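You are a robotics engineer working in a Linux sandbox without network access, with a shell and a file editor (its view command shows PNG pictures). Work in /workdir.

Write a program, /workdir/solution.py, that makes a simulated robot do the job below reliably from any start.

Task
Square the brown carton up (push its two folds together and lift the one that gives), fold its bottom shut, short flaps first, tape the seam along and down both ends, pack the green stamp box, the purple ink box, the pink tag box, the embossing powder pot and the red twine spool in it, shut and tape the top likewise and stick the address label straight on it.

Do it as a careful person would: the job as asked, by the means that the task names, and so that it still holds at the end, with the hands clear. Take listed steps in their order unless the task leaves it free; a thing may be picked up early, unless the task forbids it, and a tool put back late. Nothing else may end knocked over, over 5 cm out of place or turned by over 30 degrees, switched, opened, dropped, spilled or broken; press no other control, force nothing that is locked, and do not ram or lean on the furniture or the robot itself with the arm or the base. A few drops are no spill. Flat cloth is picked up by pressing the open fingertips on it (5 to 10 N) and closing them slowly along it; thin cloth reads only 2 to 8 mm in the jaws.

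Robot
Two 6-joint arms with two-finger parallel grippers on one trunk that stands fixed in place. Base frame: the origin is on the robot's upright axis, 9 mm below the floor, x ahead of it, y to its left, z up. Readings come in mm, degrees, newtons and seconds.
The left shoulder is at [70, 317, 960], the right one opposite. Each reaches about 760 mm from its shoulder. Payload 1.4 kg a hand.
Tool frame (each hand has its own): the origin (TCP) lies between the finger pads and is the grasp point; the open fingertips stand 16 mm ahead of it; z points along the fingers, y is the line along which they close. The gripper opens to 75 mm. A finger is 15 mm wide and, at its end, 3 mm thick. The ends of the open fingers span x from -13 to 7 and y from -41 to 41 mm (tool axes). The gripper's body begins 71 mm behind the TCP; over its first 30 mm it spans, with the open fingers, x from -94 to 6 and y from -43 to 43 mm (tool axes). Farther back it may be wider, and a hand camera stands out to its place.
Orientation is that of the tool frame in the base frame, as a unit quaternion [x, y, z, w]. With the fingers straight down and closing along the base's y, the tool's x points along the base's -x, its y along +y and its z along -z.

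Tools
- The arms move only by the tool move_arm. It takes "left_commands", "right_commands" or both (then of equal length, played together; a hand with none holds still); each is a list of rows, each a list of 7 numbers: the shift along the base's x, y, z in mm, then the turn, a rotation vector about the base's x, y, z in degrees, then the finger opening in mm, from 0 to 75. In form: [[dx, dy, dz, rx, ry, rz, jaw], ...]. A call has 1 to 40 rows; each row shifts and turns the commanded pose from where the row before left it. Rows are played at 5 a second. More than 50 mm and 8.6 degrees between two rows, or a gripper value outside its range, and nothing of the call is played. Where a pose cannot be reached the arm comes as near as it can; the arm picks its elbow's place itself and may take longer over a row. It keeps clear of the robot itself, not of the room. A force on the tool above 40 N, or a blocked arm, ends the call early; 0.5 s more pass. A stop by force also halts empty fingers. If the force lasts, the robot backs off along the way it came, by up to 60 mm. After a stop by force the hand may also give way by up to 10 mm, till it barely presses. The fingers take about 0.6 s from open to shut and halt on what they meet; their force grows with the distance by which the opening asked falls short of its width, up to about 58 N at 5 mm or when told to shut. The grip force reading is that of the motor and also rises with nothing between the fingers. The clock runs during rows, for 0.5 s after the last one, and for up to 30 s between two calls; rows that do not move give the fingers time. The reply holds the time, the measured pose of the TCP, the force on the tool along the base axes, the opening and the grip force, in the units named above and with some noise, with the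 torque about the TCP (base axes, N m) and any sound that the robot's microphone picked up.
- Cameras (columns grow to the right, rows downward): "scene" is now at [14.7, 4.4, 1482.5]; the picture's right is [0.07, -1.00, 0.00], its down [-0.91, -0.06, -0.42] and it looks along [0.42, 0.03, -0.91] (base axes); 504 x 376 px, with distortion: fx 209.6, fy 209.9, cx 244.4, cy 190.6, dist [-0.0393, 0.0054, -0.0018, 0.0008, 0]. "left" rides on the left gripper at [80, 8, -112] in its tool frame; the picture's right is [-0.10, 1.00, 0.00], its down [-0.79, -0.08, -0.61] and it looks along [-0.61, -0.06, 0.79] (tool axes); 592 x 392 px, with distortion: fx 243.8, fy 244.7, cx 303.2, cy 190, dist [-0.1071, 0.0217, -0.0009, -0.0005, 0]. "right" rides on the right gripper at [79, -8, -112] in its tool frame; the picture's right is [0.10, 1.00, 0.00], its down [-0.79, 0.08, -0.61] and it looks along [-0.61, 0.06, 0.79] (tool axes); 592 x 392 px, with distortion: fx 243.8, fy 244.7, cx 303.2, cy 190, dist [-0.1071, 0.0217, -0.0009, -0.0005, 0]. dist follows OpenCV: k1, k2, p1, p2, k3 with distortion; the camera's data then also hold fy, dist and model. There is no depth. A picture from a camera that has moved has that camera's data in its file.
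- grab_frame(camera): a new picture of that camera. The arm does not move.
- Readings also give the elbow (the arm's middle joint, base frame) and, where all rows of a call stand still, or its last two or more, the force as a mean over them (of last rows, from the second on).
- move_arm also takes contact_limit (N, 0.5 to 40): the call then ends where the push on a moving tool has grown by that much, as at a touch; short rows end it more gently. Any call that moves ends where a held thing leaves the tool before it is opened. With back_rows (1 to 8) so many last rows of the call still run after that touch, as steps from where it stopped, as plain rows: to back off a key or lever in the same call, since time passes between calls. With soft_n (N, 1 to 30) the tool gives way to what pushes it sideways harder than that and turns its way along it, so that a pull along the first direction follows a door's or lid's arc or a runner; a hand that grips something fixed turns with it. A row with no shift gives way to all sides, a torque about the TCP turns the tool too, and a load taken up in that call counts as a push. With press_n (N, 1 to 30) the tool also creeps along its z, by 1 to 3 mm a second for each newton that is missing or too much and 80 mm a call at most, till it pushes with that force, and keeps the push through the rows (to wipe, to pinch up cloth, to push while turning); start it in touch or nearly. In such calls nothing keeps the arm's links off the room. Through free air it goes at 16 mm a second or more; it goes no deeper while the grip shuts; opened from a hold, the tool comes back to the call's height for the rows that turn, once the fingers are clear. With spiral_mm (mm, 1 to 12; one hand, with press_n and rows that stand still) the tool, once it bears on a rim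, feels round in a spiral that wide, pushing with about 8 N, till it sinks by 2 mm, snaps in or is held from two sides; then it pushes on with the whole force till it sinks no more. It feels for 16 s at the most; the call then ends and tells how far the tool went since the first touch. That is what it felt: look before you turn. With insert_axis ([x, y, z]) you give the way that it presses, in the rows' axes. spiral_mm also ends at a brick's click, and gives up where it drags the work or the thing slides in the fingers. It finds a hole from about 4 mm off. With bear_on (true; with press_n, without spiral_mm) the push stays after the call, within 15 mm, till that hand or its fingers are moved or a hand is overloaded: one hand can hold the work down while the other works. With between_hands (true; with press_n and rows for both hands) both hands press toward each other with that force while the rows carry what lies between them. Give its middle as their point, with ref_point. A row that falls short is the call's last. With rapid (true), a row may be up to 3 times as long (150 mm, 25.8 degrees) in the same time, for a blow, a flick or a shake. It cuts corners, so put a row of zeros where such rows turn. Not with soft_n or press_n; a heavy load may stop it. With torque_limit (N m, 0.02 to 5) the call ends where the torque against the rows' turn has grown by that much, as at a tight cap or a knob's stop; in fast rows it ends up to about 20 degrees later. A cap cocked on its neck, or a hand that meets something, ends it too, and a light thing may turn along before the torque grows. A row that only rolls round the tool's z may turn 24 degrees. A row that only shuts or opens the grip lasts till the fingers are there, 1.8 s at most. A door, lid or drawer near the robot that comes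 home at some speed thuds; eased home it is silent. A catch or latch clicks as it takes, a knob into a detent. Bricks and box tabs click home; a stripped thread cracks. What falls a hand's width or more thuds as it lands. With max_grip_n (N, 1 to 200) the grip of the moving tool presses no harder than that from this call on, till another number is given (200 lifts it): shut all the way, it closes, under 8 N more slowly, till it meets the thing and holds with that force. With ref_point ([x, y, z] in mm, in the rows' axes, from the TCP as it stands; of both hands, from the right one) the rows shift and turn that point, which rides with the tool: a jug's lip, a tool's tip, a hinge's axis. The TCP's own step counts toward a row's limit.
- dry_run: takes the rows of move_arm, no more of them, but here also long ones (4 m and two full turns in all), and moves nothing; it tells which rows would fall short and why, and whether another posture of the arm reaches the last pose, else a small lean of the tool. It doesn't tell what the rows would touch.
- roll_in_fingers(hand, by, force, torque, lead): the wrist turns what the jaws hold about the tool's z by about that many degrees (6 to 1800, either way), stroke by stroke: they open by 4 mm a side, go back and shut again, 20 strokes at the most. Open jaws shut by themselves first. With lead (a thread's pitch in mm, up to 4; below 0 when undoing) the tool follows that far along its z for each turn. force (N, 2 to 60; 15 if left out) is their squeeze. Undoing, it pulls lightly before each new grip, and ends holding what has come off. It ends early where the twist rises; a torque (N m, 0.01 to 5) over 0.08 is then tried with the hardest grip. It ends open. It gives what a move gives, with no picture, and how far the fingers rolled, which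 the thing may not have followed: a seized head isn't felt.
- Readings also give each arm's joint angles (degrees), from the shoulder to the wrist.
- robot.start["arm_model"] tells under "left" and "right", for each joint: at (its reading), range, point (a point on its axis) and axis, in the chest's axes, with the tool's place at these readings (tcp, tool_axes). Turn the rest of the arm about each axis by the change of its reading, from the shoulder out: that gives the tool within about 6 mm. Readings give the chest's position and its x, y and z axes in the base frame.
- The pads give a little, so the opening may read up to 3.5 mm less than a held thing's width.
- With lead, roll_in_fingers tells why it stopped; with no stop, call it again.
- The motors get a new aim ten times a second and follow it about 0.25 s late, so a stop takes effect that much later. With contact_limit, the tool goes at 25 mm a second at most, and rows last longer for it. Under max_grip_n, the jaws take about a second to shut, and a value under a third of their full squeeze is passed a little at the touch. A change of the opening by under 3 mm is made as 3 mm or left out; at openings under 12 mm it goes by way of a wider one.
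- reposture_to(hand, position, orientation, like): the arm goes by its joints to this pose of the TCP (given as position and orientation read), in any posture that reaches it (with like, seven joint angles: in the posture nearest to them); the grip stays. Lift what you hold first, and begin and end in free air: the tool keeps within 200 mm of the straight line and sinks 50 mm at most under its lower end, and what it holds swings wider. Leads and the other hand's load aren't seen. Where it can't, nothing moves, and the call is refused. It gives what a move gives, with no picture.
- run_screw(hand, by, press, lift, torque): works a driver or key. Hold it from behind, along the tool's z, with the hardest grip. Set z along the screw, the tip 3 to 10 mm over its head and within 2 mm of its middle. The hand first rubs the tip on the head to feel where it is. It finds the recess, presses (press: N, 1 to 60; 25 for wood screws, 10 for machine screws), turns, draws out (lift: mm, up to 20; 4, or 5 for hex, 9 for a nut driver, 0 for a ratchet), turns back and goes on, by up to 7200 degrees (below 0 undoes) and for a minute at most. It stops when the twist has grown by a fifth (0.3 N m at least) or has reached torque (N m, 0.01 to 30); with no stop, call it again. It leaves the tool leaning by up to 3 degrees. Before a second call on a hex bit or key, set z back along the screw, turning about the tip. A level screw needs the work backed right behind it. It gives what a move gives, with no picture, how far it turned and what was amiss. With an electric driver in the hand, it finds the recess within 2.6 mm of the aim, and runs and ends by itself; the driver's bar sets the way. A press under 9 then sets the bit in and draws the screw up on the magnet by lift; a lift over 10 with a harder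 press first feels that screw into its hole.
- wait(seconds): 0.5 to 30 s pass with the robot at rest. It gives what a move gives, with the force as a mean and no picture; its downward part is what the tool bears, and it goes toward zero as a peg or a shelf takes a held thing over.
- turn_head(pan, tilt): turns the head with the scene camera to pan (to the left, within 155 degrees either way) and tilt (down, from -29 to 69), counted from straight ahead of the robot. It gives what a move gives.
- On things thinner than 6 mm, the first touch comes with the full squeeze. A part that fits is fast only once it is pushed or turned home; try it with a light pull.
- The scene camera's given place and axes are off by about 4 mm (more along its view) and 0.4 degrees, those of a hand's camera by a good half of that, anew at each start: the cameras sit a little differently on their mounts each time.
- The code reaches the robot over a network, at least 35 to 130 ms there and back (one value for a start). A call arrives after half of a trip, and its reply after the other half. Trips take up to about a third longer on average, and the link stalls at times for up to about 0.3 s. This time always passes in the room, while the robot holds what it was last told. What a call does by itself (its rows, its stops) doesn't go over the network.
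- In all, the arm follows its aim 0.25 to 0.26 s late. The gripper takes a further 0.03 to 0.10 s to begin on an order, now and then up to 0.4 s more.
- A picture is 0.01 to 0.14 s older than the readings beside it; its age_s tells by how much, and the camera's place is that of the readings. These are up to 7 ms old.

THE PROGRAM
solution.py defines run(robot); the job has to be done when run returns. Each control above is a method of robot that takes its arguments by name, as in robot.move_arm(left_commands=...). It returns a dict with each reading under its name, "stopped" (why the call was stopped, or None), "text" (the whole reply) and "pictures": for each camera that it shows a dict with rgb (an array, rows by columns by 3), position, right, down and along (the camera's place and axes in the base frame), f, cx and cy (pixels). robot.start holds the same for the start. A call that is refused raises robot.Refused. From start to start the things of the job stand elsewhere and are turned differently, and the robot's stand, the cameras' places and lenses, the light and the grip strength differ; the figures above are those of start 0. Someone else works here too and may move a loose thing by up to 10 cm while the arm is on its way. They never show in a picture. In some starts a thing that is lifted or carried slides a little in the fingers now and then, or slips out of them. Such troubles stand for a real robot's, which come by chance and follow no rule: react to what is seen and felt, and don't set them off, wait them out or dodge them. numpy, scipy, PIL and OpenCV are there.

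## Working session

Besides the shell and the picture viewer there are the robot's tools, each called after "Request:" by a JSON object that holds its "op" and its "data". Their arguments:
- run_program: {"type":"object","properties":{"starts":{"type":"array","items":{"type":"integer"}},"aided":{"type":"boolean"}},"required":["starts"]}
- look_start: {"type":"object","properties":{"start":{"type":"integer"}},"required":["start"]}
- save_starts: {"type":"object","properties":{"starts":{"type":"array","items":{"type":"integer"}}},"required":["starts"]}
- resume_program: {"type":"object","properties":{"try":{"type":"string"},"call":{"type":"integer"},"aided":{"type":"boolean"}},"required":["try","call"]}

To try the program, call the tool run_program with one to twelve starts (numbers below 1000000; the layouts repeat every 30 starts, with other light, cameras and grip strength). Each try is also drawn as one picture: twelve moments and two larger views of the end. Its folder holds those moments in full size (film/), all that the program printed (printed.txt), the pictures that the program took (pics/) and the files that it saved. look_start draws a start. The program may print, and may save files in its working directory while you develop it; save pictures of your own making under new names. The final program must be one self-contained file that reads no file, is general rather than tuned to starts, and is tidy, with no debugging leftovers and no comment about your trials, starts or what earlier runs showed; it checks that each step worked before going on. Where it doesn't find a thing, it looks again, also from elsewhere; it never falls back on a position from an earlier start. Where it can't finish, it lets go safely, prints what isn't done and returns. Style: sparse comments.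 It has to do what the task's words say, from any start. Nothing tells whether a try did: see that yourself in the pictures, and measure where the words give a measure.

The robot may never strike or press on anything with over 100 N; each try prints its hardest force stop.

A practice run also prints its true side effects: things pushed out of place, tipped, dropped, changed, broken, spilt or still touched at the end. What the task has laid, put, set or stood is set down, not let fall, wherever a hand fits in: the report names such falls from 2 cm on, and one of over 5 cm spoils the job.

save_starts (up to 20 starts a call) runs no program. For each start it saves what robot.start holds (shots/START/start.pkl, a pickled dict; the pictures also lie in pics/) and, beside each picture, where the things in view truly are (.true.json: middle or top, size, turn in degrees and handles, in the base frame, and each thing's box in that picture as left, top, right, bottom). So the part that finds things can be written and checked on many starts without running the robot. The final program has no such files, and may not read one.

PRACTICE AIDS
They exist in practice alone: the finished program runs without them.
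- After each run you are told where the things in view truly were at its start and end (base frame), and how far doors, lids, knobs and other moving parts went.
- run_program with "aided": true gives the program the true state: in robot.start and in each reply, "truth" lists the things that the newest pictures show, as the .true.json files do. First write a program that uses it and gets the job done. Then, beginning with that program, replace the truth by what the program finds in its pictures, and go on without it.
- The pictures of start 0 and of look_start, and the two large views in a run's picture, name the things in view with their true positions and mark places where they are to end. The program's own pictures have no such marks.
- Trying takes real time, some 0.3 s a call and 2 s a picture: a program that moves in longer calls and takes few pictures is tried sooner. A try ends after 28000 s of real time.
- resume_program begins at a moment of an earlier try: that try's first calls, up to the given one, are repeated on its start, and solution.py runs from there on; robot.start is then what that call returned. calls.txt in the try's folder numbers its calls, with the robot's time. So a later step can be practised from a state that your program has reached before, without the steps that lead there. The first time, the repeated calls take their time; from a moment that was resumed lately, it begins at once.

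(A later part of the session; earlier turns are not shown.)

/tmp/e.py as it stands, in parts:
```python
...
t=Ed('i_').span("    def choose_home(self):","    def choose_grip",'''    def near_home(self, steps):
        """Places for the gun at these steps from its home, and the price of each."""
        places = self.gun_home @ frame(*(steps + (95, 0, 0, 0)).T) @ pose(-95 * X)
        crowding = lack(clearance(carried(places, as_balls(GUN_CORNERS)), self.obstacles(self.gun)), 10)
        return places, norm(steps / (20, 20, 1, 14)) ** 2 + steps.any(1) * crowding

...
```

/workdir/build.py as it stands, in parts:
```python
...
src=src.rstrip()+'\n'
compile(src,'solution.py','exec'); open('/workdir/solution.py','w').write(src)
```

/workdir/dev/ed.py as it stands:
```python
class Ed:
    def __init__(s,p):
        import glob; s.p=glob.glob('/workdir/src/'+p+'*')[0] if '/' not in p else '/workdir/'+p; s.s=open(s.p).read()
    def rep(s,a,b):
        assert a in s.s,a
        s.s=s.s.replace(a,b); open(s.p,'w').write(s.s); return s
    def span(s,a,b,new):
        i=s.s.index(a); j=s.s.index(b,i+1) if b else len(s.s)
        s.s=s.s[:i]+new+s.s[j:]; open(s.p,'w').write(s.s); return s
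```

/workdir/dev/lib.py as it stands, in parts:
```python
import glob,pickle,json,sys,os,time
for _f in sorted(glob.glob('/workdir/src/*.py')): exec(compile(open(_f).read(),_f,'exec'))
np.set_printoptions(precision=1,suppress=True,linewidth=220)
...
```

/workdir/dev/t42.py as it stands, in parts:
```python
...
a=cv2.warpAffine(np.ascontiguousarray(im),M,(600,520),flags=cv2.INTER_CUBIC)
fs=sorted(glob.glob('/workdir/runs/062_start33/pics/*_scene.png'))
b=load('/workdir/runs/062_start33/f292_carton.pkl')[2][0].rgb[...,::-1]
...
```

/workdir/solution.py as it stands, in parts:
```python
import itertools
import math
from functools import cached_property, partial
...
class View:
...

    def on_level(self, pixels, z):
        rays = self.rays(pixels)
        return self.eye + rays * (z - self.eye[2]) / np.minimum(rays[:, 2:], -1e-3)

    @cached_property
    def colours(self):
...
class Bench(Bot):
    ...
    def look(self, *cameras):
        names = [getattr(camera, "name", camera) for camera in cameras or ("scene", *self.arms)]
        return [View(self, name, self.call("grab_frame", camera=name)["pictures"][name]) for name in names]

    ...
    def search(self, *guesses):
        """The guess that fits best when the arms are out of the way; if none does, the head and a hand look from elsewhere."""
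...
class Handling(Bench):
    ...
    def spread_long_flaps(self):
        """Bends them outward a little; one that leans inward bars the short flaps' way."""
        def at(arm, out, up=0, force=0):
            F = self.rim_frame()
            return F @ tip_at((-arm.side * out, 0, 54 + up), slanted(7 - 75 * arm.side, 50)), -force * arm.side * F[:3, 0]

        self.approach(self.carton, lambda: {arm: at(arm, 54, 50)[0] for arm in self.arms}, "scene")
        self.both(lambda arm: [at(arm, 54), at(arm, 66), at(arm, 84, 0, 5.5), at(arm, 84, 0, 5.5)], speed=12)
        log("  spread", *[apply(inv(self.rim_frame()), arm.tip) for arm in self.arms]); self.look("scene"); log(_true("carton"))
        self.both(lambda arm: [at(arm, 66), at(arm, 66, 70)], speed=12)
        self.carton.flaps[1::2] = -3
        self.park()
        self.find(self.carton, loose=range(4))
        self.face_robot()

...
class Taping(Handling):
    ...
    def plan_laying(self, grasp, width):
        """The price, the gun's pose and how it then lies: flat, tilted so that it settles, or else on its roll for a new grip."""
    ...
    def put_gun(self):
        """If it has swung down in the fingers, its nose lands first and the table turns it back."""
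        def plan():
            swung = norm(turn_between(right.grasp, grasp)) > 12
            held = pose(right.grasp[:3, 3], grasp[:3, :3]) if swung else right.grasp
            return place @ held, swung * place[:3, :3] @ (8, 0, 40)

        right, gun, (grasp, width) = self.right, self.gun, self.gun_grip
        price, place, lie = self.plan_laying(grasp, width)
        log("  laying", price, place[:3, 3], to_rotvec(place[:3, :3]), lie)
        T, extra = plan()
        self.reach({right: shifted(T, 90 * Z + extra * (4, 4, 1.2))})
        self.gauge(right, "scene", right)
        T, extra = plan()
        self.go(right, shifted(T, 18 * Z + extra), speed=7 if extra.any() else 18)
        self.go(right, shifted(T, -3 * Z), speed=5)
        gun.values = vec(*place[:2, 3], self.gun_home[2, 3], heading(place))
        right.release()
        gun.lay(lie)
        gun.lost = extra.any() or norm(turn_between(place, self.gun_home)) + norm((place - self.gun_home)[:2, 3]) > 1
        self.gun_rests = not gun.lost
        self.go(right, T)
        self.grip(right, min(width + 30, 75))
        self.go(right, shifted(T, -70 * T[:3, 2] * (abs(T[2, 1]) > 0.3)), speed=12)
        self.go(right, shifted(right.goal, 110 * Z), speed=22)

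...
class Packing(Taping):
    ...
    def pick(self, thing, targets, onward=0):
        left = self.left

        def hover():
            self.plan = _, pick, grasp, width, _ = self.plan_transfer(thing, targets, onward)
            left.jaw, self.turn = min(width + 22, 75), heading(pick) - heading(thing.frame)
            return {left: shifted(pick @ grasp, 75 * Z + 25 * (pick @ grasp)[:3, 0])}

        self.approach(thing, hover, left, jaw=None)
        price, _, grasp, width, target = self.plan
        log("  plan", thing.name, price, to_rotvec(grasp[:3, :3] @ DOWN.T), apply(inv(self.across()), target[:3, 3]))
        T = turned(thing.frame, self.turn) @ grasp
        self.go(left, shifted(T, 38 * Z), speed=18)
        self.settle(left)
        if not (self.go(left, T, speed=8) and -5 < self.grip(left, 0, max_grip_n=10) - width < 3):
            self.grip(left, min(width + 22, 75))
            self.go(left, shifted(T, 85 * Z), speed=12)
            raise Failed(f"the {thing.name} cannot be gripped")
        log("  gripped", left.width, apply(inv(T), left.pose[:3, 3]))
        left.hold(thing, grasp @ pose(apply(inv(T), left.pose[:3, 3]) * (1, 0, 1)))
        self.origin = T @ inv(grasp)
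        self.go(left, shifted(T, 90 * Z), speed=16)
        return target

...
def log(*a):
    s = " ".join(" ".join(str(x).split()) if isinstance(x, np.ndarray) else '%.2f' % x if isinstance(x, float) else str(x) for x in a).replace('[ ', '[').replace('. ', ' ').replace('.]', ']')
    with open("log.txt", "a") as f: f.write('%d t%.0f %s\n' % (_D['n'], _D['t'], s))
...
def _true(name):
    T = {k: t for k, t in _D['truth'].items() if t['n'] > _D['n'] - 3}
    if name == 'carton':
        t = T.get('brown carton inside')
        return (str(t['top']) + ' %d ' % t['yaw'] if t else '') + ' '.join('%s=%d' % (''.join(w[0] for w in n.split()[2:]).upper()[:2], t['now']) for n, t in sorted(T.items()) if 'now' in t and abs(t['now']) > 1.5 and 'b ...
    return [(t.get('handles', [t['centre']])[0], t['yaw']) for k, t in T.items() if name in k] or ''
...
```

View /workdir/v/m.png

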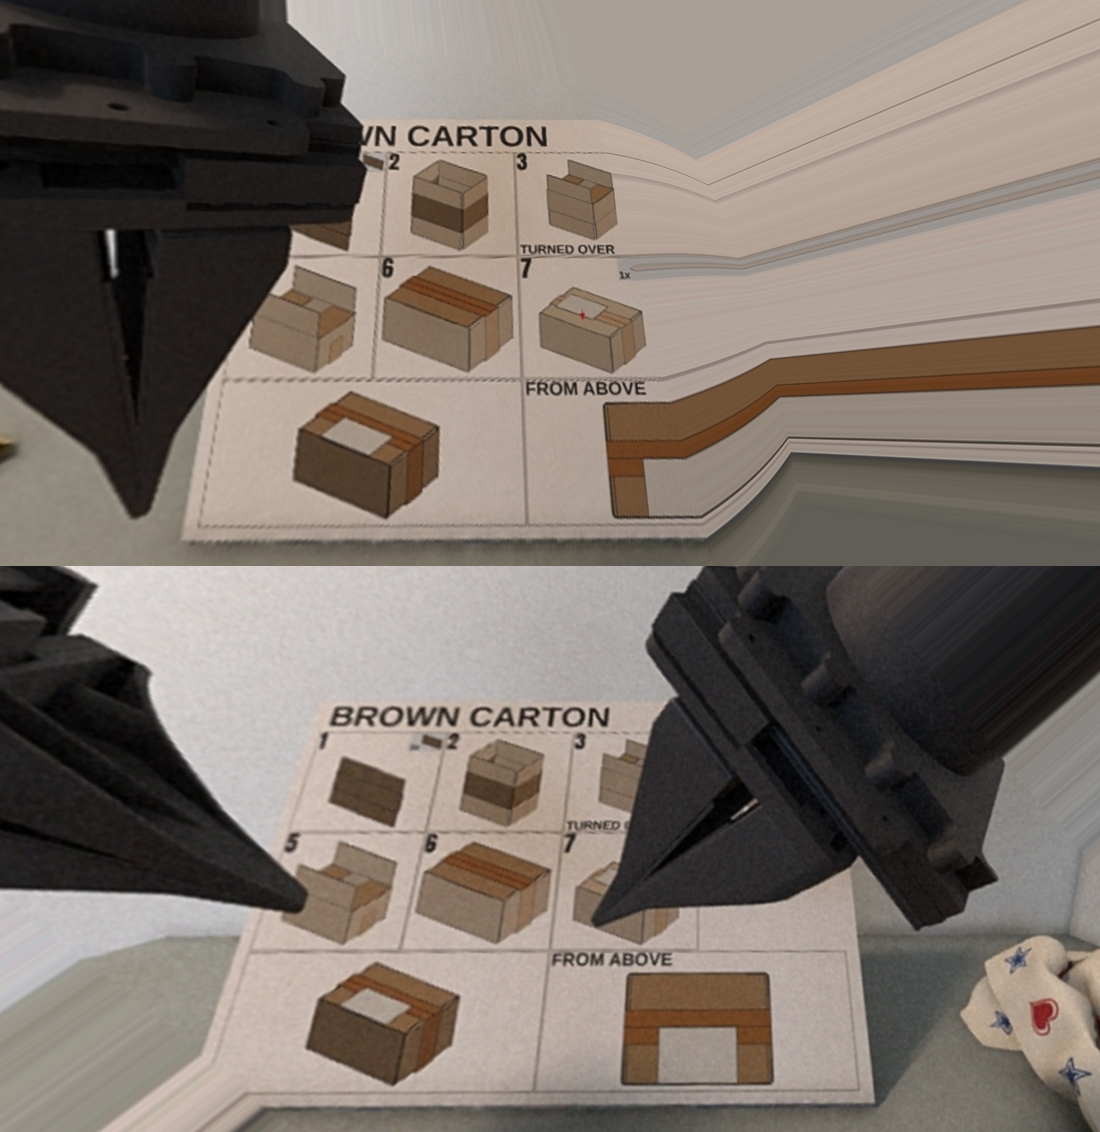

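```bash
cd /workdir && python3 - <<'EOF'
exec(open('/workdir/dev/ed.py').read())
Ed('h_').rep('; self.look("scene"); log(_true("carton"))','')
Ed('i_').rep('''        price, place, lie = self.plan_laying(grasp, width)
        log("  laying", price, place''','''        _, place, lie = self.plan_laying(grasp, width)
        log("  laying", _, place''')
Ed('j_').rep('''        price, _, grasp, width, target = self.plan
        log("  plan", thing.name, price,''','''        *_, grasp, width, target = self.plan
        log("  plan", thing.name, _[0],''')
Ed('a_').rep('import itertools\n','''"""Squares a flat carton up, tapes its bottom, packs five goods, tapes its top and labels it."""

import itertools
''')
EOF
cat > final.py <<'EOF'
#!/usr/bin/env python3
"""final.py : builds the tidy solution.py (no logging) and lints it a little"""
import glob,re,ast,collections,builtins,symtable
src=''.join(open(f).read() for f in sorted(glob.glob('/workdir/src/*.py')))
src=re.sub(r'(?m)^ +log\(.*\n','',src).rstrip()+'\n'
assert not re.search(r'(?<![.\w])(log|snap|_true)\(',src)
tree=ast.parse(src); open('/workdir/solution.py','w').write(src)
words=collections.Counter(re.findall(r'\w+',src))
for n in ast.walk(tree):
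    if isinstance(n,(ast.FunctionDef,ast.ClassDef)) and words[n.name]<2: print('unused',n.name)
    if isinstance(n,ast.Name) and isinstance(n.ctx,ast.Store) and words[n.id]<2: print('unused',n.id)
    if isinstance(n,ast.Attribute) and isinstance(n.ctx,ast.Store) and not any(isinstance(m,ast.Attribute) and m.attr==n.attr and isinstance(m.ctx,ast.Load) for m in ast.walk(tree)): print('unread attr',n.attr)
    if isinstance(n,ast.FunctionDef):
        names=[m for m in ast.walk(n) if isinstance(m,ast.Name)]
        read={m.id for m in names if isinstance(m.ctx,ast.Load)}
        for v in ({m.id for m in names}|{a.arg for a in n.args.args})-read-{'_','self'}: print('unread',n.name,v)
top=symtable.symtable(src,'s','exec'); known={s.get_name() for s in top.get_symbols() if s.is_assigned() or s.is_imported()}|set(dir(builtins))
def walk(t):
    for s in t.get_symbols():
        if s.is_global() and s.get_name() not in known: print('undefined',t.get_name(),s.get_name())
    for c in t.get_children(): walk(c)
walk(top)
print(src.count('\n'),'lines; longest',max(map(len,src.splitlines())))
EOF
chmod +x final.py; ./final.py; grep -n "#" solution.py; awk 'length>132' solution.py | wc -l
```

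```text
unused run
unused on_level
unused __missing__
2196 lines; longest 149
126:# ---------------------------------------------------------------- arm geometry
250:# ---------------------------------------------------------------- motion
484:# ---------------------------------------------------------------- self-calibration
666:# ---------------------------------------------------------------- fitting shapes to pictures
909:# ---------------------------------------------------------------- the things
1049:# ---------------------------------------------------------------- the bench
1234:# ---------------------------------------------------------------- handling the carton
1646:# ---------------------------------------------------------------- taping
1910:# ---------------------------------------------------------------- packing
2077:# ---------------------------------------------------------------- the label
16
```

```bash
cd /workdir && python3 - <<'EOF'
exec(open('/workdir/dev/ed.py').read())
Ed('d_').rep('''    def on_level(self, pixels, z):
        rays = self.rays(pixels)
        return self.eye + rays * (z - self.eye[2]) / np.minimum(rays[:, 2:], -1e-3)

''','')
EOF
./final.py; awk 'length>130 {print FILENAME": "length": "$0}' solution.py
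```

```text
unused run
unused __missing__
2192 lines; longest 149
solution.py: 134:         offsets, strength, pixel = (np.concatenate([getattr(o, name) for o in outlines]) for name in ("offsets", "strength", "pixel"))
solution.py: 135: GUN_RESTS = [pose(up * Z, rot(Y, pitch) @ rot(X, roll)) for up, pitch, roll in ((0, 0, 0), (3, -21, -90), (-12, -7, 90), (-3, 0, 180))]
solution.py: 133:     bands = [np.stack([lines[:, :1] + depth * c - along * s, depth * s + along * c, 0 * along * c + z], -1) for depth in (-5, 5, 16)]
solution.py: 135:         bare = np.min([solid.entry(view.eye, bands[1]) for solid in solids] + [ROBOT_BODY[0].entry(view.eye, bands[0] - 6 * X)], 0) > 1
solution.py: 133:         posts = [Solid(s.pose, 0 * Z, 2 * s.half + 999 * Z, form=s.form) for s in self.obstacles(self.carton) if s not in self.fixed]
solution.py: 139:                     right: (F @ leaning(right, fold - 212 - 150 * c, 3 + 150 * s, np.interp(angle, (20, 50, 90, 140), (LEAN, 35, 35, 25))),
solution.py: 131:             self.go(left, *[F @ leaning(left, y + out, up, 33) for out, up in ((6, 5), (15, 40), (85, 150), (130, 220))], speed=25)
solution.py: 133:         self.both(lambda arm: [shifted(arm.goal, 6 * arm.side * F[:3, 1] + 60 * Z), F @ leaning(arm, 260 * arm.side, 200)], speed=20)
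solution.py: 133:         T = frame(*p, arm.bearing(p) - arm.side * swing) @ pose(R=level(arm, 0, 13)) @ frame(0, 0, 0, -arm.side * twist) @ pose(-TIP)
solution.py: 131:         lacks = lack(margin, 10) + lack(arm.room(q, self.obstacles(self.carton), jaw=0), 12) + lack(60 - abs(square_on - swing), 0)
solution.py: 144:         self.both(lambda arm: [at(arm, last, push) for push in (force, 3, 1.5, 0)] + [at(arm, last, 0, 20), at(arm, last, 0, 32, 25)], speed=12)
solution.py: 132:                 *[at(a, 0, np.interp(a, (0, 12, 25, 42, 70), (11, 15, 15, 11.5, 6.5))) for a in np.linspace(now, 90, 18)], speed=10)
solution.py: 149:                 self.approach(carton, lambda: {left: holder(110), self.right: self.rim_frame() @ tip_at((60, -170, 125), level(self.right, 70, 12))})
solution.py: 133:         self.go(right, *[self.roller(F, 8 - END, up, 38) for up in (ROLLER_RADIUS, 24)], self.roller(F, -END - 28, 18, 35), speed=10)
solution.py: 133:         """Rolls the tape down the near wall, which the left hand backs, till it is heard to unwind; then tilts the blade onto it."""
solution.py: 136:         pushes, stay = [np.clip(0.5 + a / 4, 0, 6.5) * arm.side * rot(X, -arm.side * a) @ Y for a in angles], F @ splayer(other, 0, -55)
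solution.py: 134:         beside = (abs(steps[:, :2]) > (140, 194)).any(1) & ((p - self.tray.values[:3]) @ self.edge[:3, 1] < 60) & (self.depth(p) > 50)
solution.py: 139:             poses = [pincher(right, LABEL_END + along, up, dip, swing) for along, up, dip in ((-15, 80, 48), (-15, 0, 48), (PINCH, 0, 44))]
solution.py: 141:         self.approach(self.carton, lambda: {right: self.label_spot() @ self.laying(-20, 105), left: self.dab(30, 70, 150)[0]}, "scene", left)
solution.py: 132:         dabs = [dab(x, y, *stage) for x, y in grid((42, 0, -42), (-23, 23)) for stage in ((12,), (1,), (0, 5), (0, 5), (1,), (12,))]
```

Request:
{"op": "run_program", "data": {"starts": [127,128,129,130,131,132,133,134,135,136]}}

```text
start 127: the program ran to its end; ended at 315 s after 185 calls; force stops 0; side effects: carton is still touched; carton front bottom is still touched; picture: runs/077_start127/film.png
truly, at the start (base frame, mm): brown carton middle [467.0, 240.0, 737.0], turned 30.0 degrees; green stamp box middle [468.0, 586.0, 756.0], turned -88.0 degrees; brown carton inside top [489.0, 201.0, 813.0], turned 30.0 degrees; purple ink box middle [380.0, 582.0, 754.0], turned -88.0 degrees; pink tag box middle [290.0, 578.0, 752.0], turned -88.0 degrees; embossing powder pot middle [430.0, 502.0, 760.0], turned -88.0 degrees; red twine spool middle [335.0, 498.0, 761.0], turned -88.0 degrees; address label middle [579.0, -161.0, 810.0], turned -79.0 degrees; order goods board middle [378.0, 546.0, 740.0], turned -88.0 degrees; brown carton left bottom flap middle [483.0, 151.0, 743.0], turned to 0.0 degrees (shut 90.0, open 0.0); brown carton left wall middle [440.0, 225.0, 743.0], turned to 2.0 degrees (shut 90.0, open 0.0); brown carton front bottom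 flap middle [511.0, 163.0, 737.0], turned to 0.0 degrees (shut 90.0, open 0.0); red tape gun middle [560.0, -16.0, 764.0], turned 17.0 degrees; brown carton left top flap middle [398.0, 298.0, 743.0], turned to 0.0 degrees (shut 90.0, open 0.0); brown carton front top flap middle [422.0, 317.0, 737.0], turned to 0.0 degrees (shut 90.0, open 0.0); label feeder middle [604.0, -156.0, 772.0], turned -79.0 degrees
truly, at the end (base frame, mm): brown carton middle [184.0, 161.0, 815.0], turned -87.0 degrees; green stamp box middle [468.0, 586.0, 756.0], turned -88.0 degrees; brown carton inside top [232.0, 156.0, 889.0], turned -87.0 degrees; purple ink box middle [380.0, 582.0, 754.0], turned -88.0 degrees; pink tag box middle [290.0, 578.0, 752.0], turned -88.0 degrees; embossing powder pot middle [430.0, 502.0, 760.0], turned -88.0 degrees; red twine spool middle [335.0, 498.0, 761.0], turned -88.0 degrees; address label middle [579.0, -161.0, 810.0], turned -79.0 degrees; brown carton back bottom flap middle [280.0, 120.0, 959.0], turned to -1.0 degrees (shut 90.0, open 0.0); brown carton left bottom flap middle [207.0, 243.0, 934.0], turned to -1.1 degrees (shut 90.0, open 0.0); brown carton right bottom flap middle [219.0, 29.0, 912.0], turned to -1.0 degrees (shut 90.0, open 0.0); brown carton back wall middle [319.0, 131.0, 880.0], turned to 102.2 degrees (shut 90.0, open 0.0); brown carton front bottom flap middle [139.0, 151.0, 891.0], turned to -7.2 degrees (shut 90.0, open 0.0); brown carton left wall middle [246.0, 252.0, 859.0], turned to 77.8 degrees (shut 90.0, open 0.0); brown carton right wall middle [257.0, 40.0, 837.0], turned to 77.8 degrees (shut 90.0, open 0.0)
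truly, parts that move: brown carton left bottom flap turns from 90 (shut) to 0 (open) degrees: 0 at the start, -6 to 0.4 on the way, -1.1 at the end; brown carton left wall turns from 90 (shut) to 0 (open) degrees: 2 at the start, 2 to 111.8 on the way, 77.8 at the end; brown carton front bottom flap turns from 90 (shut) to 0 (open) degrees: 0 at the start, -22.6 to 0 on the way, -7.2 at the end; brown carton left top flap turns from 90 (shut) to 0 (open) degrees: 0 at the start, 0 to 0.9 on the way, 0.9 at the end; brown carton front top flap turns from 90 (shut) to 0 (open) degrees: 0 at the start, 0 to 4.7 on the way, 4.7 at the end; brown carton back wall turns from 90 (shut) to 0 (open) degrees: 178 at the start, 45 to 178 on the way, 102.2 at the end; brown carton back top flap turns from 90 (shut) to 0 (open) degrees: 0 at the start, -1.4 to 1.3 on the way, 1.3 at the end; brown carton back bottom flap turns from 90 (shut) to 0 (open) degrees: 0 at the start, -10 to 0.5 on the way, -1 at the end
Stopped because the carton is not to be seen. Not done: fold its bottom shut; tape its bottom; turn it over; pack the goods; fold its top shut; tape its top; stick the label on.

start 128: the program ran to its end; ended at 664 s after 356 calls; force stops 0; side effects: none; picture: runs/077_start128/film.png
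truly, at the start (base frame, mm): brown carton middle [405.0, -13.0, 742.0], turned -36.0 degrees; green stamp box middle [569.0, 233.0, 762.0], turned -179.0 degrees; brown carton inside top [379.0, -49.0, 819.0], turned -36.0 degrees; purple ink box middle [568.0, 321.0, 760.0], turned -179.0 degrees; pink tag box middle [566.0, 411.0, 758.0], turned -179.0 degrees; embossing powder pot middle [486.0, 274.0, 766.0], turned -179.0 degrees; red twine spool middle [485.0, 369.0, 767.0], turned -179.0 degrees; address label middle [428.0, -459.0, 816.0], turned -93.0 degrees; label feeder middle [453.0, -461.0, 778.0], turned -93.0 degrees; red tape gun middle [403.0, -268.0, 770.0], turned -21.0 degrees; brown carton back bottom flap middle [474.0, -173.0, 751.0], turned to 0.0 degrees (shut 90.0, open 0.0); napkin middle [694.0, -484.0, 768.0], its own corners [[723.0, -408.0, 743.0], [783.0, -548.0, 748.0], [643.0, -579.0, 741.0], [572.0, -418.0, 741.0]], 31% lying open; order goods board middle [532.0, 325.0, 746.0], turned -179.0 degrees; brown carton front bottom flap middle [353.0, -84.0, 742.0], turned to 0.0 degrees (shut 90.0, open 0.0)
truly, at the end (base frame, mm): brown carton middle [290.0, 12.0, 742.0], turned 89.0 degrees; green stamp box middle [580.0, 237.0, 762.0], turned -177.0 degrees; purple ink box middle [575.0, 324.0, 760.0], turned -176.0 degrees; pink tag box middle [569.0, 414.0, 758.0], turned -176.0 degrees; embossing powder pot middle [496.0, 274.0, 766.0], turned -177.0 degrees; red twine spool middle [490.0, 368.0, 767.0], turned -176.0 degrees; address label middle [428.0, -459.0, 816.0], turned -93.0 degrees; brown carton back wall middle [290.0, 13.0, 896.0], turned to 90.3 degrees (shut 90.0, open 0.0); brown carton back top flap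 middle [201.0, 14.0, 896.0], turned to 0.3 degrees (shut 90.0, open 0.0); brown carton back bottom flap middle [340.0, 12.0, 858.0], turned to 90.1 degrees (shut 90.0, open 0.0); brown carton right wall middle [291.0, 119.0, 819.0], turned to 89.7 degrees (shut 90.0, open 0.0); brown carton right top flap middle [206.0, 120.0, 819.0], turned to 0.7 degrees (shut 90.0, open 0.0); brown carton left wall middle [289.0, -94.0, 819.0], turned to 89.7 degrees (shut 90.0, open 0.0)
truly, parts that move: brown carton back bottom flap turns from 90 (shut) to 0 (open) degrees: 0 at the start, -0.8 to 90.6 on the way, 90.1 at the end; brown carton front bottom flap turns from 90 (shut) to 0 (open) degrees: 0 at the start, -0.7 to 90.3 on the way, 90.1 at the end; brown carton left bottom flap turns from 90 (shut) to 0 (open) degrees: 0 at the start, 0 to 99.3 on the way, 89.8 at the end; brown carton left top flap turns from 90 (shut) to 0 (open) degrees: 0 at the start, 0 to 0 on the way, 0 at the end; brown carton left wall turns from 90 (shut) to 0 (open) degrees: 2 at the start, 2 to 135 on the way, 89.7 at the end; brown carton front top flap turns from 90 (shut) to 0 (open) degrees: 0 at the start, 0 to 5.2 on the way, 0.5 at the end; brown carton back wall turns from 90 (shut) to 0 (open) degrees: 178 at the start, 45 to 178 on the way, 90.3 at the end; brown carton back top flap turns from 90 (shut) to 0 (open) degrees: 0 at the start, -1.2 to 1.1 on the way, 0.3 at the end
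Stopped because the carton does not tip onto its bottom. Not done: turn it over; pack the goods; fold its top shut; tape its top; stick the label on.

start 129: the program ran to its end; ended at 1054 s after 572 calls; force stops 0; side effects: none; picture: runs/077_start129/film.png
truly, at the start (base frame, mm): brown carton middle [471.0, 28.0, 747.0], turned -91.0 degrees; green stamp box middle [448.0, 426.0, 766.0], turned -21.0 degrees; brown carton inside top [426.0, 29.0, 824.0], turned -91.0 degrees; purple ink box middle [417.0, 343.0, 764.0], turned -21.0 degrees; pink tag box middle [385.0, 259.0, 762.0], turned -21.0 degrees; embossing powder pot middle [510.0, 358.0, 770.0], turned -21.0 degrees; red twine spool middle [477.0, 269.0, 771.0], turned -21.0 degrees; address label middle [432.0, -469.0, 821.0], turned -102.0 degrees; brown carton back bottom flap middle [379.0, -120.0, 756.0], turned to 0.0 degrees (shut 90.0, open 0.0); brown carton back wall middle [468.0, -121.0, 756.0], turned to 178.0 degrees (shut 90.0, open 0.0); brown carton front bottom flap middle [382.0, 30.0, 747.0], turned to 0.0 degrees (shut 90.0, open 0.0); brown carton left bottom flap middle [386.0, 60.0, 754.0], turned to 0.0 degrees (shut 90.0, open 0.0); red tape gun middle [393.0, -287.0, 774.0], turned -11.0 degrees; brown carton left wall middle [471.0, 59.0, 754.0], turned to 2.0 degrees (shut 90.0, open 0.0); brown carton back top flap middle [556.0, -123.0, 756.0], turned to 0.0 degrees (shut 90.0, open 0.0); order goods board middle [449.0, 327.0, 750.0], turned -21.0 degrees
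truly, at the end (base frame, mm): brown carton middle [515.0, -63.0, 798.0], turned -151.0 degrees; address label middle [491.0, -23.0, 850.0], turned -61.0 degrees; brown carton right top flap middle [417.0, -29.0, 845.0], turned to 89.8 degrees (shut 90.0, open 0.0)
truly, parts that move: brown carton back bottom flap turns from 90 (shut) to 0 (open) degrees: 0 at the start, -1.5 to 90.6 on the way, 90 at the end; brown carton back wall turns from 90 (shut) to 0 (open) degrees: 178 at the start, 45 to 178 on the way, 90.2 at the end; brown carton front bottom flap turns from 90 (shut) to 0 (open) degrees: 0 at the start, -1.2 to 90.3 on the way, 90 at the end; brown carton left bottom flap turns from 90 (shut) to 0 (open) degrees: 0 at the start, 0 to 99.2 on the way, 89.7 at the end; brown carton left wall turns from 90 (shut) to 0 (open) degrees: 2 at the start, 2 to 135 on the way, 89.8 at the end; brown carton back top flap turns from 90 (shut) to 0 (open) degrees: 0 at the start, -1.4 to 90.7 on the way, 90 at the end; brown carton left top flap turns from 90 (shut) to 0 (open) degrees: 0 at the start, -94.3 to 97.2 on the way, 89.8 at the end; brown carton front top flap turns from 90 (shut) to 0 (open) degrees: 0 at the start, 0 to 90.3 on the way, 90.1 at the end
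The carton is packed, taped and labelled.

start 130: the program ran to its end; ended at 1130 s after 610 calls; force stops 0; side effects: none; picture: runs/077_start130/film.png
truly, at the start (base frame, mm): brown carton middle [480.0, 193.0, 735.0], turned -84.0 degrees; green stamp box middle [481.0, 388.0, 754.0], turned 139.0 degrees; brown carton inside top [435.0, 189.0, 811.0], turned -84.0 degrees; purple ink box middle [538.0, 455.0, 752.0], turned 139.0 degrees; pink tag box middle [597.0, 523.0, 750.0], turned 139.0 degrees; embossing powder pot middle [446.0, 474.0, 758.0], turned 139.0 degrees; red twine spool middle [508.0, 545.0, 759.0], turned 139.0 degrees; address label middle [510.0, -332.0, 808.0], turned -94.0 degrees; brown carton back bottom flap middle [406.0, 36.0, 744.0], turned to 0.0 degrees (shut 90.0, open 0.0); brown carton front bottom flap middle [391.0, 185.0, 735.0], turned to 0.0 degrees (shut 90.0, open 0.0); brown carton back wall middle [494.0, 44.0, 744.0], turned to 178.0 degrees (shut 90.0, open 0.0); brown carton left bottom flap middle [392.0, 215.0, 741.0], turned to 0.0 degrees (shut 90.0, open 0.0); red tape gun middle [470.0, -142.0, 762.0], turned -10.0 degrees; brown carton left wall middle [477.0, 223.0, 741.0], turned to 2.0 degrees (shut 90.0, open 0.0); brown carton back top flap middle [583.0, 53.0, 744.0], turned to 0.0 degrees (shut 90.0, open 0.0); order goods board middle [514.0, 481.0, 738.0], turned 139.0 degrees
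truly, at the end (base frame, mm): brown carton middle [496.0, -1.0, 785.0], turned -146.0 degrees; address label middle [471.0, 36.0, 838.0], turned -56.0 degrees
truly, parts that move: brown carton back bottom flap turns from 90 (shut) to 0 (open) degrees: 0 at the start, -1.8 to 90.6 on the way, 90 at the end; brown carton front bottom flap turns from 90 (shut) to 0 (open) degrees: 0 at the start, -1.8 to 90.3 on the way, 90 at the end; brown carton back wall turns from 90 (shut) to 0 (open) degrees: 178 at the start, 45 to 178 on the way, 90.3 at the end; brown carton left bottom flap turns from 90 (shut) to 0 (open) degrees: 0 at the start, 0 to 99 on the way, 89.7 at the end; brown carton left wall turns from 90 (shut) to 0 (open) degrees: 2 at the start, 2 to 111.3 on the way, 89.7 at the end; brown carton back top flap turns from 90 (shut) to 0 (open) degrees: 0 at the start, -1.3 to 90.7 on the way, 90.1 at the end; brown carton left top flap turns from 90 (shut) to 0 (open) degrees: 0 at the start, -95 to 97.6 on the way, 89.8 at the end; brown carton front top flap turns from 90 (shut) to 0 (open) degrees: 0 at the start, 0 to 90.3 on the way, 90.1 at the end
The carton is packed, taped and labelled.

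start 131: the program ran to its end; ended at 1095 s after 572 calls; force stops 0; side effects: none; picture: runs/077_start131/film.png
truly, at the start (base frame, mm): brown carton middle [447.0, 50.0, 737.0], turned -77.0 degrees; green stamp box middle [427.0, 452.0, 757.0], turned -23.0 degrees; brown carton inside top [404.0, 39.0, 814.0], turned -77.0 degrees; purple ink box middle [393.0, 371.0, 755.0], turned -23.0 degrees; pink tag box middle [358.0, 288.0, 753.0], turned -23.0 degrees; embossing powder pot middle [486.0, 382.0, 761.0], turned -23.0 degrees; red twine spool middle [449.0, 294.0, 762.0], turned -23.0 degrees; address label middle [561.0, -459.0, 811.0], turned -71.0 degrees; brown carton front bottom flap middle [361.0, 29.0, 737.0], turned to 0.0 degrees (shut 90.0, open 0.0); brown carton back bottom flap middle [396.0, -117.0, 747.0], turned to 0.0 degrees (shut 90.0, open 0.0); brown carton left bottom flap middle [358.0, 59.0, 744.0], turned to 0.0 degrees (shut 90.0, open 0.0); brown carton back wall middle [482.0, -96.0, 747.0], turned to 178.0 degrees (shut 90.0, open 0.0); brown carton left wall middle [440.0, 79.0, 744.0], turned to 2.0 degrees (shut 90.0, open 0.0); order goods board middle [424.0, 354.0, 741.0], turned -23.0 degrees; brown carton left top flap middle [523.0, 99.0, 744.0], turned to 0.0 degrees (shut 90.0, open 0.0); brown carton front top flap middle [534.0, 71.0, 737.0], turned to 0.0 degrees (shut 90.0, open 0.0)
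truly, at the end (base frame, mm): brown carton middle [495.0, -52.0, 788.0], turned -148.0 degrees; address label middle [467.0, -16.0, 841.0], turned -57.0 degrees
truly, parts that move: brown carton front bottom flap turns from 90 (shut) to 0 (open) degrees: 0 at the start, -1.5 to 90.3 on the way, 89.9 at the end; brown carton back bottom flap turns from 90 (shut) to 0 (open) degrees: 0 at the start, -1.5 to 90.5 on the way, 89.9 at the end; brown carton left bottom flap turns from 90 (shut) to 0 (open) degrees: 0 at the start, 0 to 98.2 on the way, 89.7 at the end; brown carton back wall turns from 90 (shut) to 0 (open) degrees: 178 at the start, 45 to 178 on the way, 90.2 at the end; brown carton left wall turns from 90 (shut) to 0 (open) degrees: 2 at the start, 2 to 106.7 on the way, 89.8 at the end; brown carton left top flap turns from 90 (shut) to 0 (open) degrees: 0 at the start, -94.6 to 97.4 on the way, 89.7 at the end; brown carton front top flap turns from 90 (shut) to 0 (open) degrees: 0 at the start, -0.1 to 90.3 on the way, 90 at the end; brown carton back top flap turns from 90 (shut) to 0 (open) degrees: 0 at the start, -1.2 to 90.8 on the way, 90 at the end
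The carton is packed, taped and labelled.

start 132: the program ran to its end; ended at 1107 s after 572 calls; force stops 0; side effects: none; picture: runs/077_start132/film.png
truly, at the start (base frame, mm): green stamp box middle [326.0, 531.0, 764.0], turned 49.0 degrees; brown carton inside top [432.0, 201.0, 821.0], turned -80.0 degrees; purple ink box middle [393.0, 473.0, 762.0], turned 49.0 degrees; pink tag box middle [460.0, 414.0, 760.0], turned 49.0 degrees; embossing powder pot middle [412.0, 565.0, 768.0], turned 49.0 degrees; red twine spool middle [483.0, 503.0, 769.0], turned 49.0 degrees; address label middle [621.0, -284.0, 818.0], turned -74.0 degrees; brown carton back bottom flap middle [414.0, 45.0, 754.0], turned to 0.0 degrees (shut 90.0, open 0.0); brown carton front bottom flap middle [388.0, 193.0, 745.0], turned to 0.0 degrees (shut 90.0, open 0.0); brown carton left bottom flap middle [387.0, 223.0, 751.0], turned to 0.0 degrees (shut 90.0, open 0.0); brown carton back wall middle [502.0, 61.0, 754.0], turned to 178.0 degrees (shut 90.0, open 0.0); brown carton left wall middle [471.0, 238.0, 751.0], turned to 2.0 degrees (shut 90.0, open 0.0); order goods board middle [419.0, 498.0, 748.0], turned 49.0 degrees; brown carton back top flap middle [589.0, 76.0, 754.0], turned to 0.0 degrees (shut 90.0, open 0.0); red tape gun middle [561.0, -108.0, 772.0], turned 16.0 degrees; brown carton front top flap middle [563.0, 224.0, 745.0], turned to 0.0 degrees (shut 90.0, open 0.0)
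truly, at the end (base frame, mm): brown carton middle [507.0, 11.0, 795.0], turned -145.0 degrees; address label middle [487.0, 48.0, 848.0], turned -54.0 degrees
truly, parts that move: brown carton back bottom flap turns from 90 (shut) to 0 (open) degrees: 0 at the start, -1.5 to 90.5 on the way, 90 at the end; brown carton front bottom flap turns from 90 (shut) to 0 (open) degrees: 0 at the start, -1.3 to 90.3 on the way, 89.9 at the end; brown carton left bottom flap turns from 90 (shut) to 0 (open) degrees: 0 at the start, 0 to 96.5 on the way, 89.7 at the end; brown carton back wall turns from 90 (shut) to 0 (open) degrees: 178 at the start, 45 to 178 on the way, 90.2 at the end; brown carton left wall turns from 90 (shut) to 0 (open) degrees: 2 at the start, 2 to 108.2 on the way, 89.8 at the end; brown carton back top flap turns from 90 (shut) to 0 (open) degrees: 0 at the start, -1.3 to 90.8 on the way, 90 at the end; brown carton front top flap turns from 90 (shut) to 0 (open) degrees: 0 at the start, 0 to 90.3 on the way, 90.1 at the end; brown carton left top flap turns from 90 (shut) to 0 (open) degrees: 0 at the start, -96.2 to 97.9 on the way, 89.8 at the end
The carton is packed, taped and labelled.

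start 133: the program ran to its end; ended at 1159 s after 640 calls; force stops 0; side effects: none; picture: runs/077_start133/film.png
truly, at the start (base frame, mm): brown carton middle [517.0, 171.0, 750.0], turned -77.0 degrees; green stamp box middle [516.0, 579.0, 770.0], turned -13.0 degrees; brown carton inside top [474.0, 161.0, 827.0], turned -77.0 degrees; purple ink box middle [496.0, 493.0, 768.0], turned -13.0 degrees; pink tag box middle [476.0, 406.0, 766.0], turned -13.0 degrees; embossing powder pot middle [586.0, 520.0, 774.0], turned -13.0 degrees; red twine spool middle [565.0, 427.0, 775.0], turned -13.0 degrees; address label middle [623.0, -340.0, 824.0], turned -65.0 degrees; brown carton back bottom flap middle [464.0, 5.0, 759.0], turned to 0.0 degrees (shut 90.0, open 0.0); brown carton right bottom flap middle [474.0, -23.0, 753.0], turned to -0.0 degrees (shut 90.0, open 0.0); order goods board middle [530.0, 481.0, 754.0], turned -13.0 degrees; brown carton front bottom flap middle [431.0, 151.0, 750.0], turned to 0.0 degrees (shut 90.0, open 0.0); brown carton left bottom flap middle [428.0, 182.0, 757.0], turned to 0.0 degrees (shut 90.0, open 0.0); brown carton back wall middle [550.0, 25.0, 759.0], turned to 178.0 degrees (shut 90.0, open 0.0); brown carton left wall middle [511.0, 200.0, 757.0], turned to 2.0 degrees (shut 90.0, open 0.0); brown carton left top flap middle [593.0, 219.0, 757.0], turned to 0.0 degrees (shut 90.0, open 0.0)
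truly, at the end (base frame, mm): brown carton middle [521.0, -32.0, 801.0], turned -144.0 degrees; address label middle [490.0, 1.0, 854.0], turned -53.0 degrees; brown carton right top flap middle [420.0, -11.0, 848.0], turned to 89.8 degrees (shut 90.0, open 0.0)
truly, parts that move: brown carton back bottom flap turns from 90 (shut) to 0 (open) degrees: 0 at the start, -1.5 to 90.6 on the way, 90 at the end; brown carton right bottom flap turns from 90 (shut) to 0 (open) degrees: -0 at the start, -0 to 100.5 on the way, 89.7 at the end; brown carton front bottom flap turns from 90 (shut) to 0 (open) degrees: 0 at the start, -1.2 to 90.3 on the way, 90 at the end; brown carton left bottom flap turns from 90 (shut) to 0 (open) degrees: 0 at the start, 0 to 100.5 on the way, 89.7 at the end; brown carton back wall turns from 90 (shut) to 0 (open) degrees: 178 at the start, 45 to 178 on the way, 90.3 at the end; brown carton left wall turns from 90 (shut) to 0 (open) degrees: 2 at the start, 2 to 135 on the way, 89.7 at the end; brown carton left top flap turns from 90 (shut) to 0 (open) degrees: 0 at the start, -95.3 to 97.4 on the way, 89.8 at the end; brown carton front top flap turns from 90 (shut) to 0 (open) degrees: 0 at the start, -0.1 to 90.1 on the way, 90 at the end
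The carton is packed, taped and labelled.

start 134: the program ran to its end; ended at 411 s after 240 calls; force stops 0; side effects: none; picture: runs/077_start134/film.png
truly, at the start (base frame, mm): brown carton middle [430.0, 125.0, 740.0], turned -66.0 degrees; green stamp box middle [523.0, 412.0, 759.0], turned -81.0 degrees; brown carton inside top [389.0, 107.0, 817.0], turned -66.0 degrees; purple ink box middle [436.0, 398.0, 757.0], turned -81.0 degrees; pink tag box middle [347.0, 384.0, 755.0], turned -81.0 degrees; embossing powder pot middle [494.0, 324.0, 763.0], turned -81.0 degrees; red twine spool middle [400.0, 309.0, 764.0], turned -81.0 degrees; address label middle [448.0, -401.0, 813.0], turned -80.0 degrees; brown carton back bottom flap middle [409.0, -48.0, 749.0], turned to 0.0 degrees (shut 90.0, open 0.0); brown carton front bottom flap middle [349.0, 90.0, 740.0], turned to 0.0 degrees (shut 90.0, open 0.0); brown carton left bottom flap middle [340.0, 119.0, 746.0], turned to 0.0 degrees (shut 90.0, open 0.0); brown carton back wall middle [490.0, -12.0, 749.0], turned to 178.0 degrees (shut 90.0, open 0.0); brown carton left wall middle [418.0, 153.0, 746.0], turned to 2.0 degrees (shut 90.0, open 0.0); red tape gun middle [446.0, -212.0, 767.0], turned 9.0 degrees; brown carton left top flap middle [496.0, 187.0, 746.0], turned to 0.0 degrees (shut 90.0, open 0.0); brown carton back top flap middle [572.0, 24.0, 749.0], turned to 0.0 degrees (shut 90.0, open 0.0)
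truly, at the end (base frame, mm): brown carton middle [343.0, 30.0, 865.0], turned -73.0 degrees; green stamp box middle [523.0, 412.0, 759.0], turned -81.0 degrees; brown carton inside top [416.0, 52.0, 909.0], turned -73.0 degrees; purple ink box middle [436.0, 398.0, 757.0], turned -81.0 degrees; pink tag box middle [347.0, 384.0, 755.0], turned -81.0 degrees; embossing powder pot middle [494.0, 324.0, 763.0], turned -81.0 degrees; red twine spool middle [400.0, 309.0, 764.0], turned -81.0 degrees; address label middle [448.0, -401.0, 813.0], turned -80.0 degrees; brown carton left bottom flap middle [388.0, 121.0, 950.0], turned to 0.0 degrees (shut 90.0, open 0.0); brown carton front bottom flap middle [343.0, 30.0, 954.0], turned to 0.1 degrees (shut 90.0, open 0.0); brown carton right bottom flap middle [449.0, -83.0, 950.0], turned to 0.0 degrees (shut 90.0, open 0.0); brown carton back bottom flap middle [495.0, 9.0, 954.0], turned to 0.0 degrees (shut 90.0, open 0.0); brown carton left wall middle [388.0, 121.0, 865.0], turned to 64.4 degrees (shut 90.0, open 0.0); brown carton right wall middle [449.0, -83.0, 865.0], turned to 64.4 degrees (shut 90.0, open 0.0)
truly, parts that move: brown carton back bottom flap turns from 90 (shut) to 0 (open) degrees: 0 at the start, 0 to 0 on the way, 0 at the end; brown carton front bottom flap turns from 90 (shut) to 0 (open) degrees: 0 at the start, 0 to 0.1 on the way, 0.1 at the end; brown carton left bottom flap turns from 90 (shut) to 0 (open) degrees: 0 at the start, 0 to 0 on the way, 0 at the end; brown carton back wall turns from 90 (shut) to 0 (open) degrees: 178 at the start, 45 to 178 on the way, 115.6 at the end; brown carton left wall turns from 90 (shut) to 0 (open) degrees: 2 at the start, 2 to 110.1 on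 the way, 64.4 at the end; brown carton left top flap turns from 90 (shut) to 0 (open) degrees: 0 at the start, 0 to 0 on the way, 0 at the end; brown carton back top flap turns from 90 (shut) to 0 (open) degrees: 0 at the start, 0 to 0 on the way, 0 at the end; brown carton front top flap turns from 90 (shut) to 0 (open) degrees: 0 at the start, 0 to 1.1 on the way, 1.1 at the end
Stopped because the carton is not to be seen. Not done: stand it bottom up; fold its bottom shut; tape its bottom; turn it over; pack the goods; fold its top shut; tape its top; stick the label on.

start 135: the program ran to its end; ended at 1096 s after 572 calls; force stops 0; side effects: none; picture: runs/077_start135/film.png
truly, at the start (base frame, mm): brown carton middle [489.0, 58.0, 748.0], turned -95.0 degrees; green stamp box middle [514.0, 416.0, 767.0], turned -1.0 degrees; brown carton inside top [444.0, 62.0, 824.0], turned -95.0 degrees; purple ink box middle [512.0, 328.0, 765.0], turned -1.0 degrees; pink tag box middle [511.0, 238.0, 763.0], turned -1.0 degrees; embossing powder pot middle [595.0, 373.0, 771.0], turned -1.0 degrees; red twine spool middle [594.0, 278.0, 772.0], turned -1.0 degrees; address label middle [493.0, -458.0, 821.0], turned -85.0 degrees; brown carton back bottom flap middle [386.0, -83.0, 757.0], turned to 0.0 degrees (shut 90.0, open 0.0); brown carton front bottom flap middle [400.0, 66.0, 748.0], turned to 0.0 degrees (shut 90.0, open 0.0); brown carton left bottom flap middle [407.0, 96.0, 754.0], turned to 0.0 degrees (shut 90.0, open 0.0); brown carton back wall middle [474.0, -92.0, 757.0], turned to 178.0 degrees (shut 90.0, open 0.0); brown carton left wall middle [492.0, 88.0, 754.0], turned to 2.0 degrees (shut 90.0, open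 0.0); brown carton back top flap middle [563.0, -100.0, 757.0], turned to 0.0 degrees (shut 90.0, open 0.0); red tape gun middle [500.0, -259.0, 775.0], turned -10.0 degrees; brown carton front top flap middle [577.0, 49.0, 748.0], turned to 0.0 degrees (shut 90.0, open 0.0)
truly, at the end (base frame, mm): brown carton middle [507.0, -67.0, 798.0], turned -151.0 degrees; address label middle [478.0, -29.0, 851.0], turned -60.0 degrees; brown carton right top flap middle [409.0, -34.0, 845.0], turned to 89.8 degrees (shut 90.0, open 0.0)
truly, parts that move: brown carton back bottom flap turns from 90 (shut) to 0 (open) degrees: 0 at the start, -1.5 to 90.5 on the way, 89.9 at the end; brown carton front bottom flap turns from 90 (shut) to 0 (open) degrees: 0 at the start, -1.2 to 90.3 on the way, 90 at the end; brown carton left bottom flap turns from 90 (shut) to 0 (open) degrees: 0 at the start, 0 to 95.9 on the way, 89.7 at the end; brown carton back wall turns from 90 (shut) to 0 (open) degrees: 178 at the start, 45 to 178 on the way, 90.2 at the end; brown carton left wall turns from 90 (shut) to 0 (open) degrees: 2 at the start, 2 to 109.7 on the way, 89.8 at the end; brown carton back top flap turns from 90 (shut) to 0 (open) degrees: 0 at the start, -1.2 to 90.7 on the way, 90.1 at the end; brown carton front top flap turns from 90 (shut) to 0 (open) degrees: 0 at the start, 0 to 90.3 on the way, 90.2 at the end; brown carton right bottom flap turns from 90 (shut) to 0 (open) degrees: -0 at the start, -0 to 96.3 on the way, 89.7 at the end
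The carton is packed, taped and labelled.

start 136: the program ran to its end; ended at 1120 s after 596 calls; force stops 0; side effects: none; picture: runs/077_start136/film.png
truly, at the start (base frame, mm): brown carton middle [480.0, -71.0, 746.0], turned -105.0 degrees; green stamp box middle [617.0, 190.0, 765.0], turned -114.0 degrees; brown carton inside top [437.0, -59.0, 823.0], turned -105.0 degrees; purple ink box middle [536.0, 226.0, 763.0], turned -114.0 degrees; pink tag box middle [454.0, 262.0, 761.0], turned -114.0 degrees; embossing powder pot middle [545.0, 132.0, 769.0], turned -114.0 degrees; red twine spool middle [458.0, 170.0, 770.0], turned -114.0 degrees; address label middle [364.0, -576.0, 819.0], turned -117.0 degrees; brown carton back bottom flap middle [357.0, -193.0, 755.0], turned to 0.0 degrees (shut 90.0, open 0.0); brown carton front bottom flap middle [394.0, -48.0, 746.0], turned to 0.0 degrees (shut 90.0, open 0.0); brown carton back wall middle [442.0, -216.0, 755.0], turned to 178.0 degrees (shut 90.0, open 0.0); brown carton left bottom flap middle [406.0, -20.0, 752.0], turned to 0.0 degrees (shut 90.0, open 0.0); brown carton left wall middle [488.0, -42.0, 752.0], turned to 2.0 degrees (shut 90.0, open 0.0); brown carton back top flap middle [528.0, -238.0, 755.0], turned to 0.0 degrees (shut 90.0, open 0.0); red tape gun middle [388.0, -388.0, 773.0], turned -3.0 degrees; brown carton front top flap middle [566.0, -93.0, 746.0], turned to 0.0 degrees (shut 90.0, open 0.0)
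truly, at the end (base frame, mm): brown carton middle [543.0, -118.0, 797.0], turned -149.0 degrees; address label middle [517.0, -78.0, 849.0], turned -59.0 degrees; brown carton right top flap middle [445.0, -87.0, 844.0], turned to 89.8 degrees (shut 90.0, open 0.0)
truly, parts that move: brown carton back bottom flap turns from 90 (shut) to 0 (open) degrees: 0 at the start, -1.6 to 90.5 on the way, 89.9 at the end; brown carton front bottom flap turns from 90 (shut) to 0 (open) degrees: 0 at the start, -1.5 to 90.3 on the way, 89.9 at the end; brown carton back wall turns from 90 (shut) to 0 (open) degrees: 178 at the start, 45 to 178 on the way, 90.3 at the end; brown carton left bottom flap turns from 90 (shut) to 0 (open) degrees: 0 at the start, 0 to 98.6 on the way, 89.7 at the end; brown carton left wall turns from 90 (shut) to 0 (open) degrees: 2 at the start, 2 to 135 on the way, 89.7 at the end; brown carton back top flap turns from 90 (shut) to 0 (open) degrees: 0 at the start, -1.3 to 90.7 on the way, 90.1 at the end; brown carton front top flap turns from 90 (shut) to 0 (open) degrees: 0 at the start, -0.2 to 90.3 on the way, 90.1 at the end; brown carton left top flap turns from 90 (shut) to 0 (open) degrees: 0 at the start, -94.1 to 95.7 on the way, 89.8 at the end
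The carton is packed, taped and labelled.
```

```bash
cd /workdir; ls runs/077_start134/pics | grep scene.png | tr '\n' ' ' | sed 's/_scene.png//g'; echo; ls runs/077_start127/pics | grep scene.png | tr '\n' ' '| sed 's/_scene.png//g'; echo; ls runs/077_start128/pics | grep scene.png | tr '\n' ' '| sed 's/_scene.png//g'; echo; ls runs/077_start134/pics | tail -3; sed -n 60,64p runs/077_start134/calls.txt | cut -c1-200; cat dev/ed.py
```

```text
000 066 071 078 083 090 094 104 109 116 120 127 131 148 152 159 165 174 183 188 192 200 208 213 217 225 233 238 242 250 258 
000 066 071 078 083 090 094 101 105 112 116 133 137 144 150 155 157 159 163 167 171 177 179 183 191 199 
000 066 071 079 083 090 094 111 115 122 126 131 135 147 154 158 163 165 170 172 175 182 185 187 198 199 207 209 211 220 225 227 232 234 239 241 248 251 253 261 262 269 271 273 282 287 289 294 296 302 308 313 318 324 329 334 340 345 350 356 361 366 372 
259_left.png
260_right.json
260_right.png
60 87.1 s move_arm
61 87.2 s grab_frame
62 87.3 s grab_frame
63 87.4 s grab_frame
64 89.6 s move_arm
class Ed:
    def __init__(s,p):
        import glob; s.p=glob.glob('/workdir/src/'+p+'*')[0] if '/' not in p else '/workdir/'+p; s.s=open(s.p).read()
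    def rep(s,a,b):
        assert a in s.s,a
        s.s=s.s.replace(a,b); open(s.p,'w').write(s.s); return s
    def span(s,a,b,new):
        i=s.s.index(a); j=s.s.index(b,i+1) if b else len(s.s)
        s.s=s.s[:i]+new+s.s[j:]; open(s.p,'w').write(s.s); return s
```

```bash
cd /workdir && cat > dev/sc.py <<'EOF'
#!/usr/bin/env python3
"""sc.py RUNDIR FIRST [COUNT] : montage of the scene pictures from that number on"""
import sys,glob,cv2,numpy as np
d,first=sys.argv[1],int(sys.argv[2]); n=int(sys.argv[3]) if len(sys.argv)>3 else 12
fs=[f for f in sorted(glob.glob(f'/workdir/runs/{d}/pics/*_scene.png')) if int(f.split('/')[-1].split('_')[0])>=first][:n]
ims=[]
for f in fs:
    im=cv2.resize(cv2.imread(f)[60:320,90:420],None,fx=1.1,fy=1.1,interpolation=cv2.INTER_CUBIC); cv2.putText(im,f.split('/')[-1][:3],(4,16),0,.55,(0,255,255),2); ims.append(im)
ims+=[0*ims[0]]*(-len(ims)%4)
cv2.imwrite(sys.argv[4] if len(sys.argv)>4 else '/workdir/v/m.png',np.vstack([np.hstack(ims[i:i+4]) for i in range(0,len(ims),4)]))
EOF
chmod +x dev/sc.py; dev/sc.py 077_start134 78 12 v/a.png; dev/sc.py 077_start127 105 16 v/b.png; dev/sc.py 077_start128 289 12
```

```text
(no output)
```

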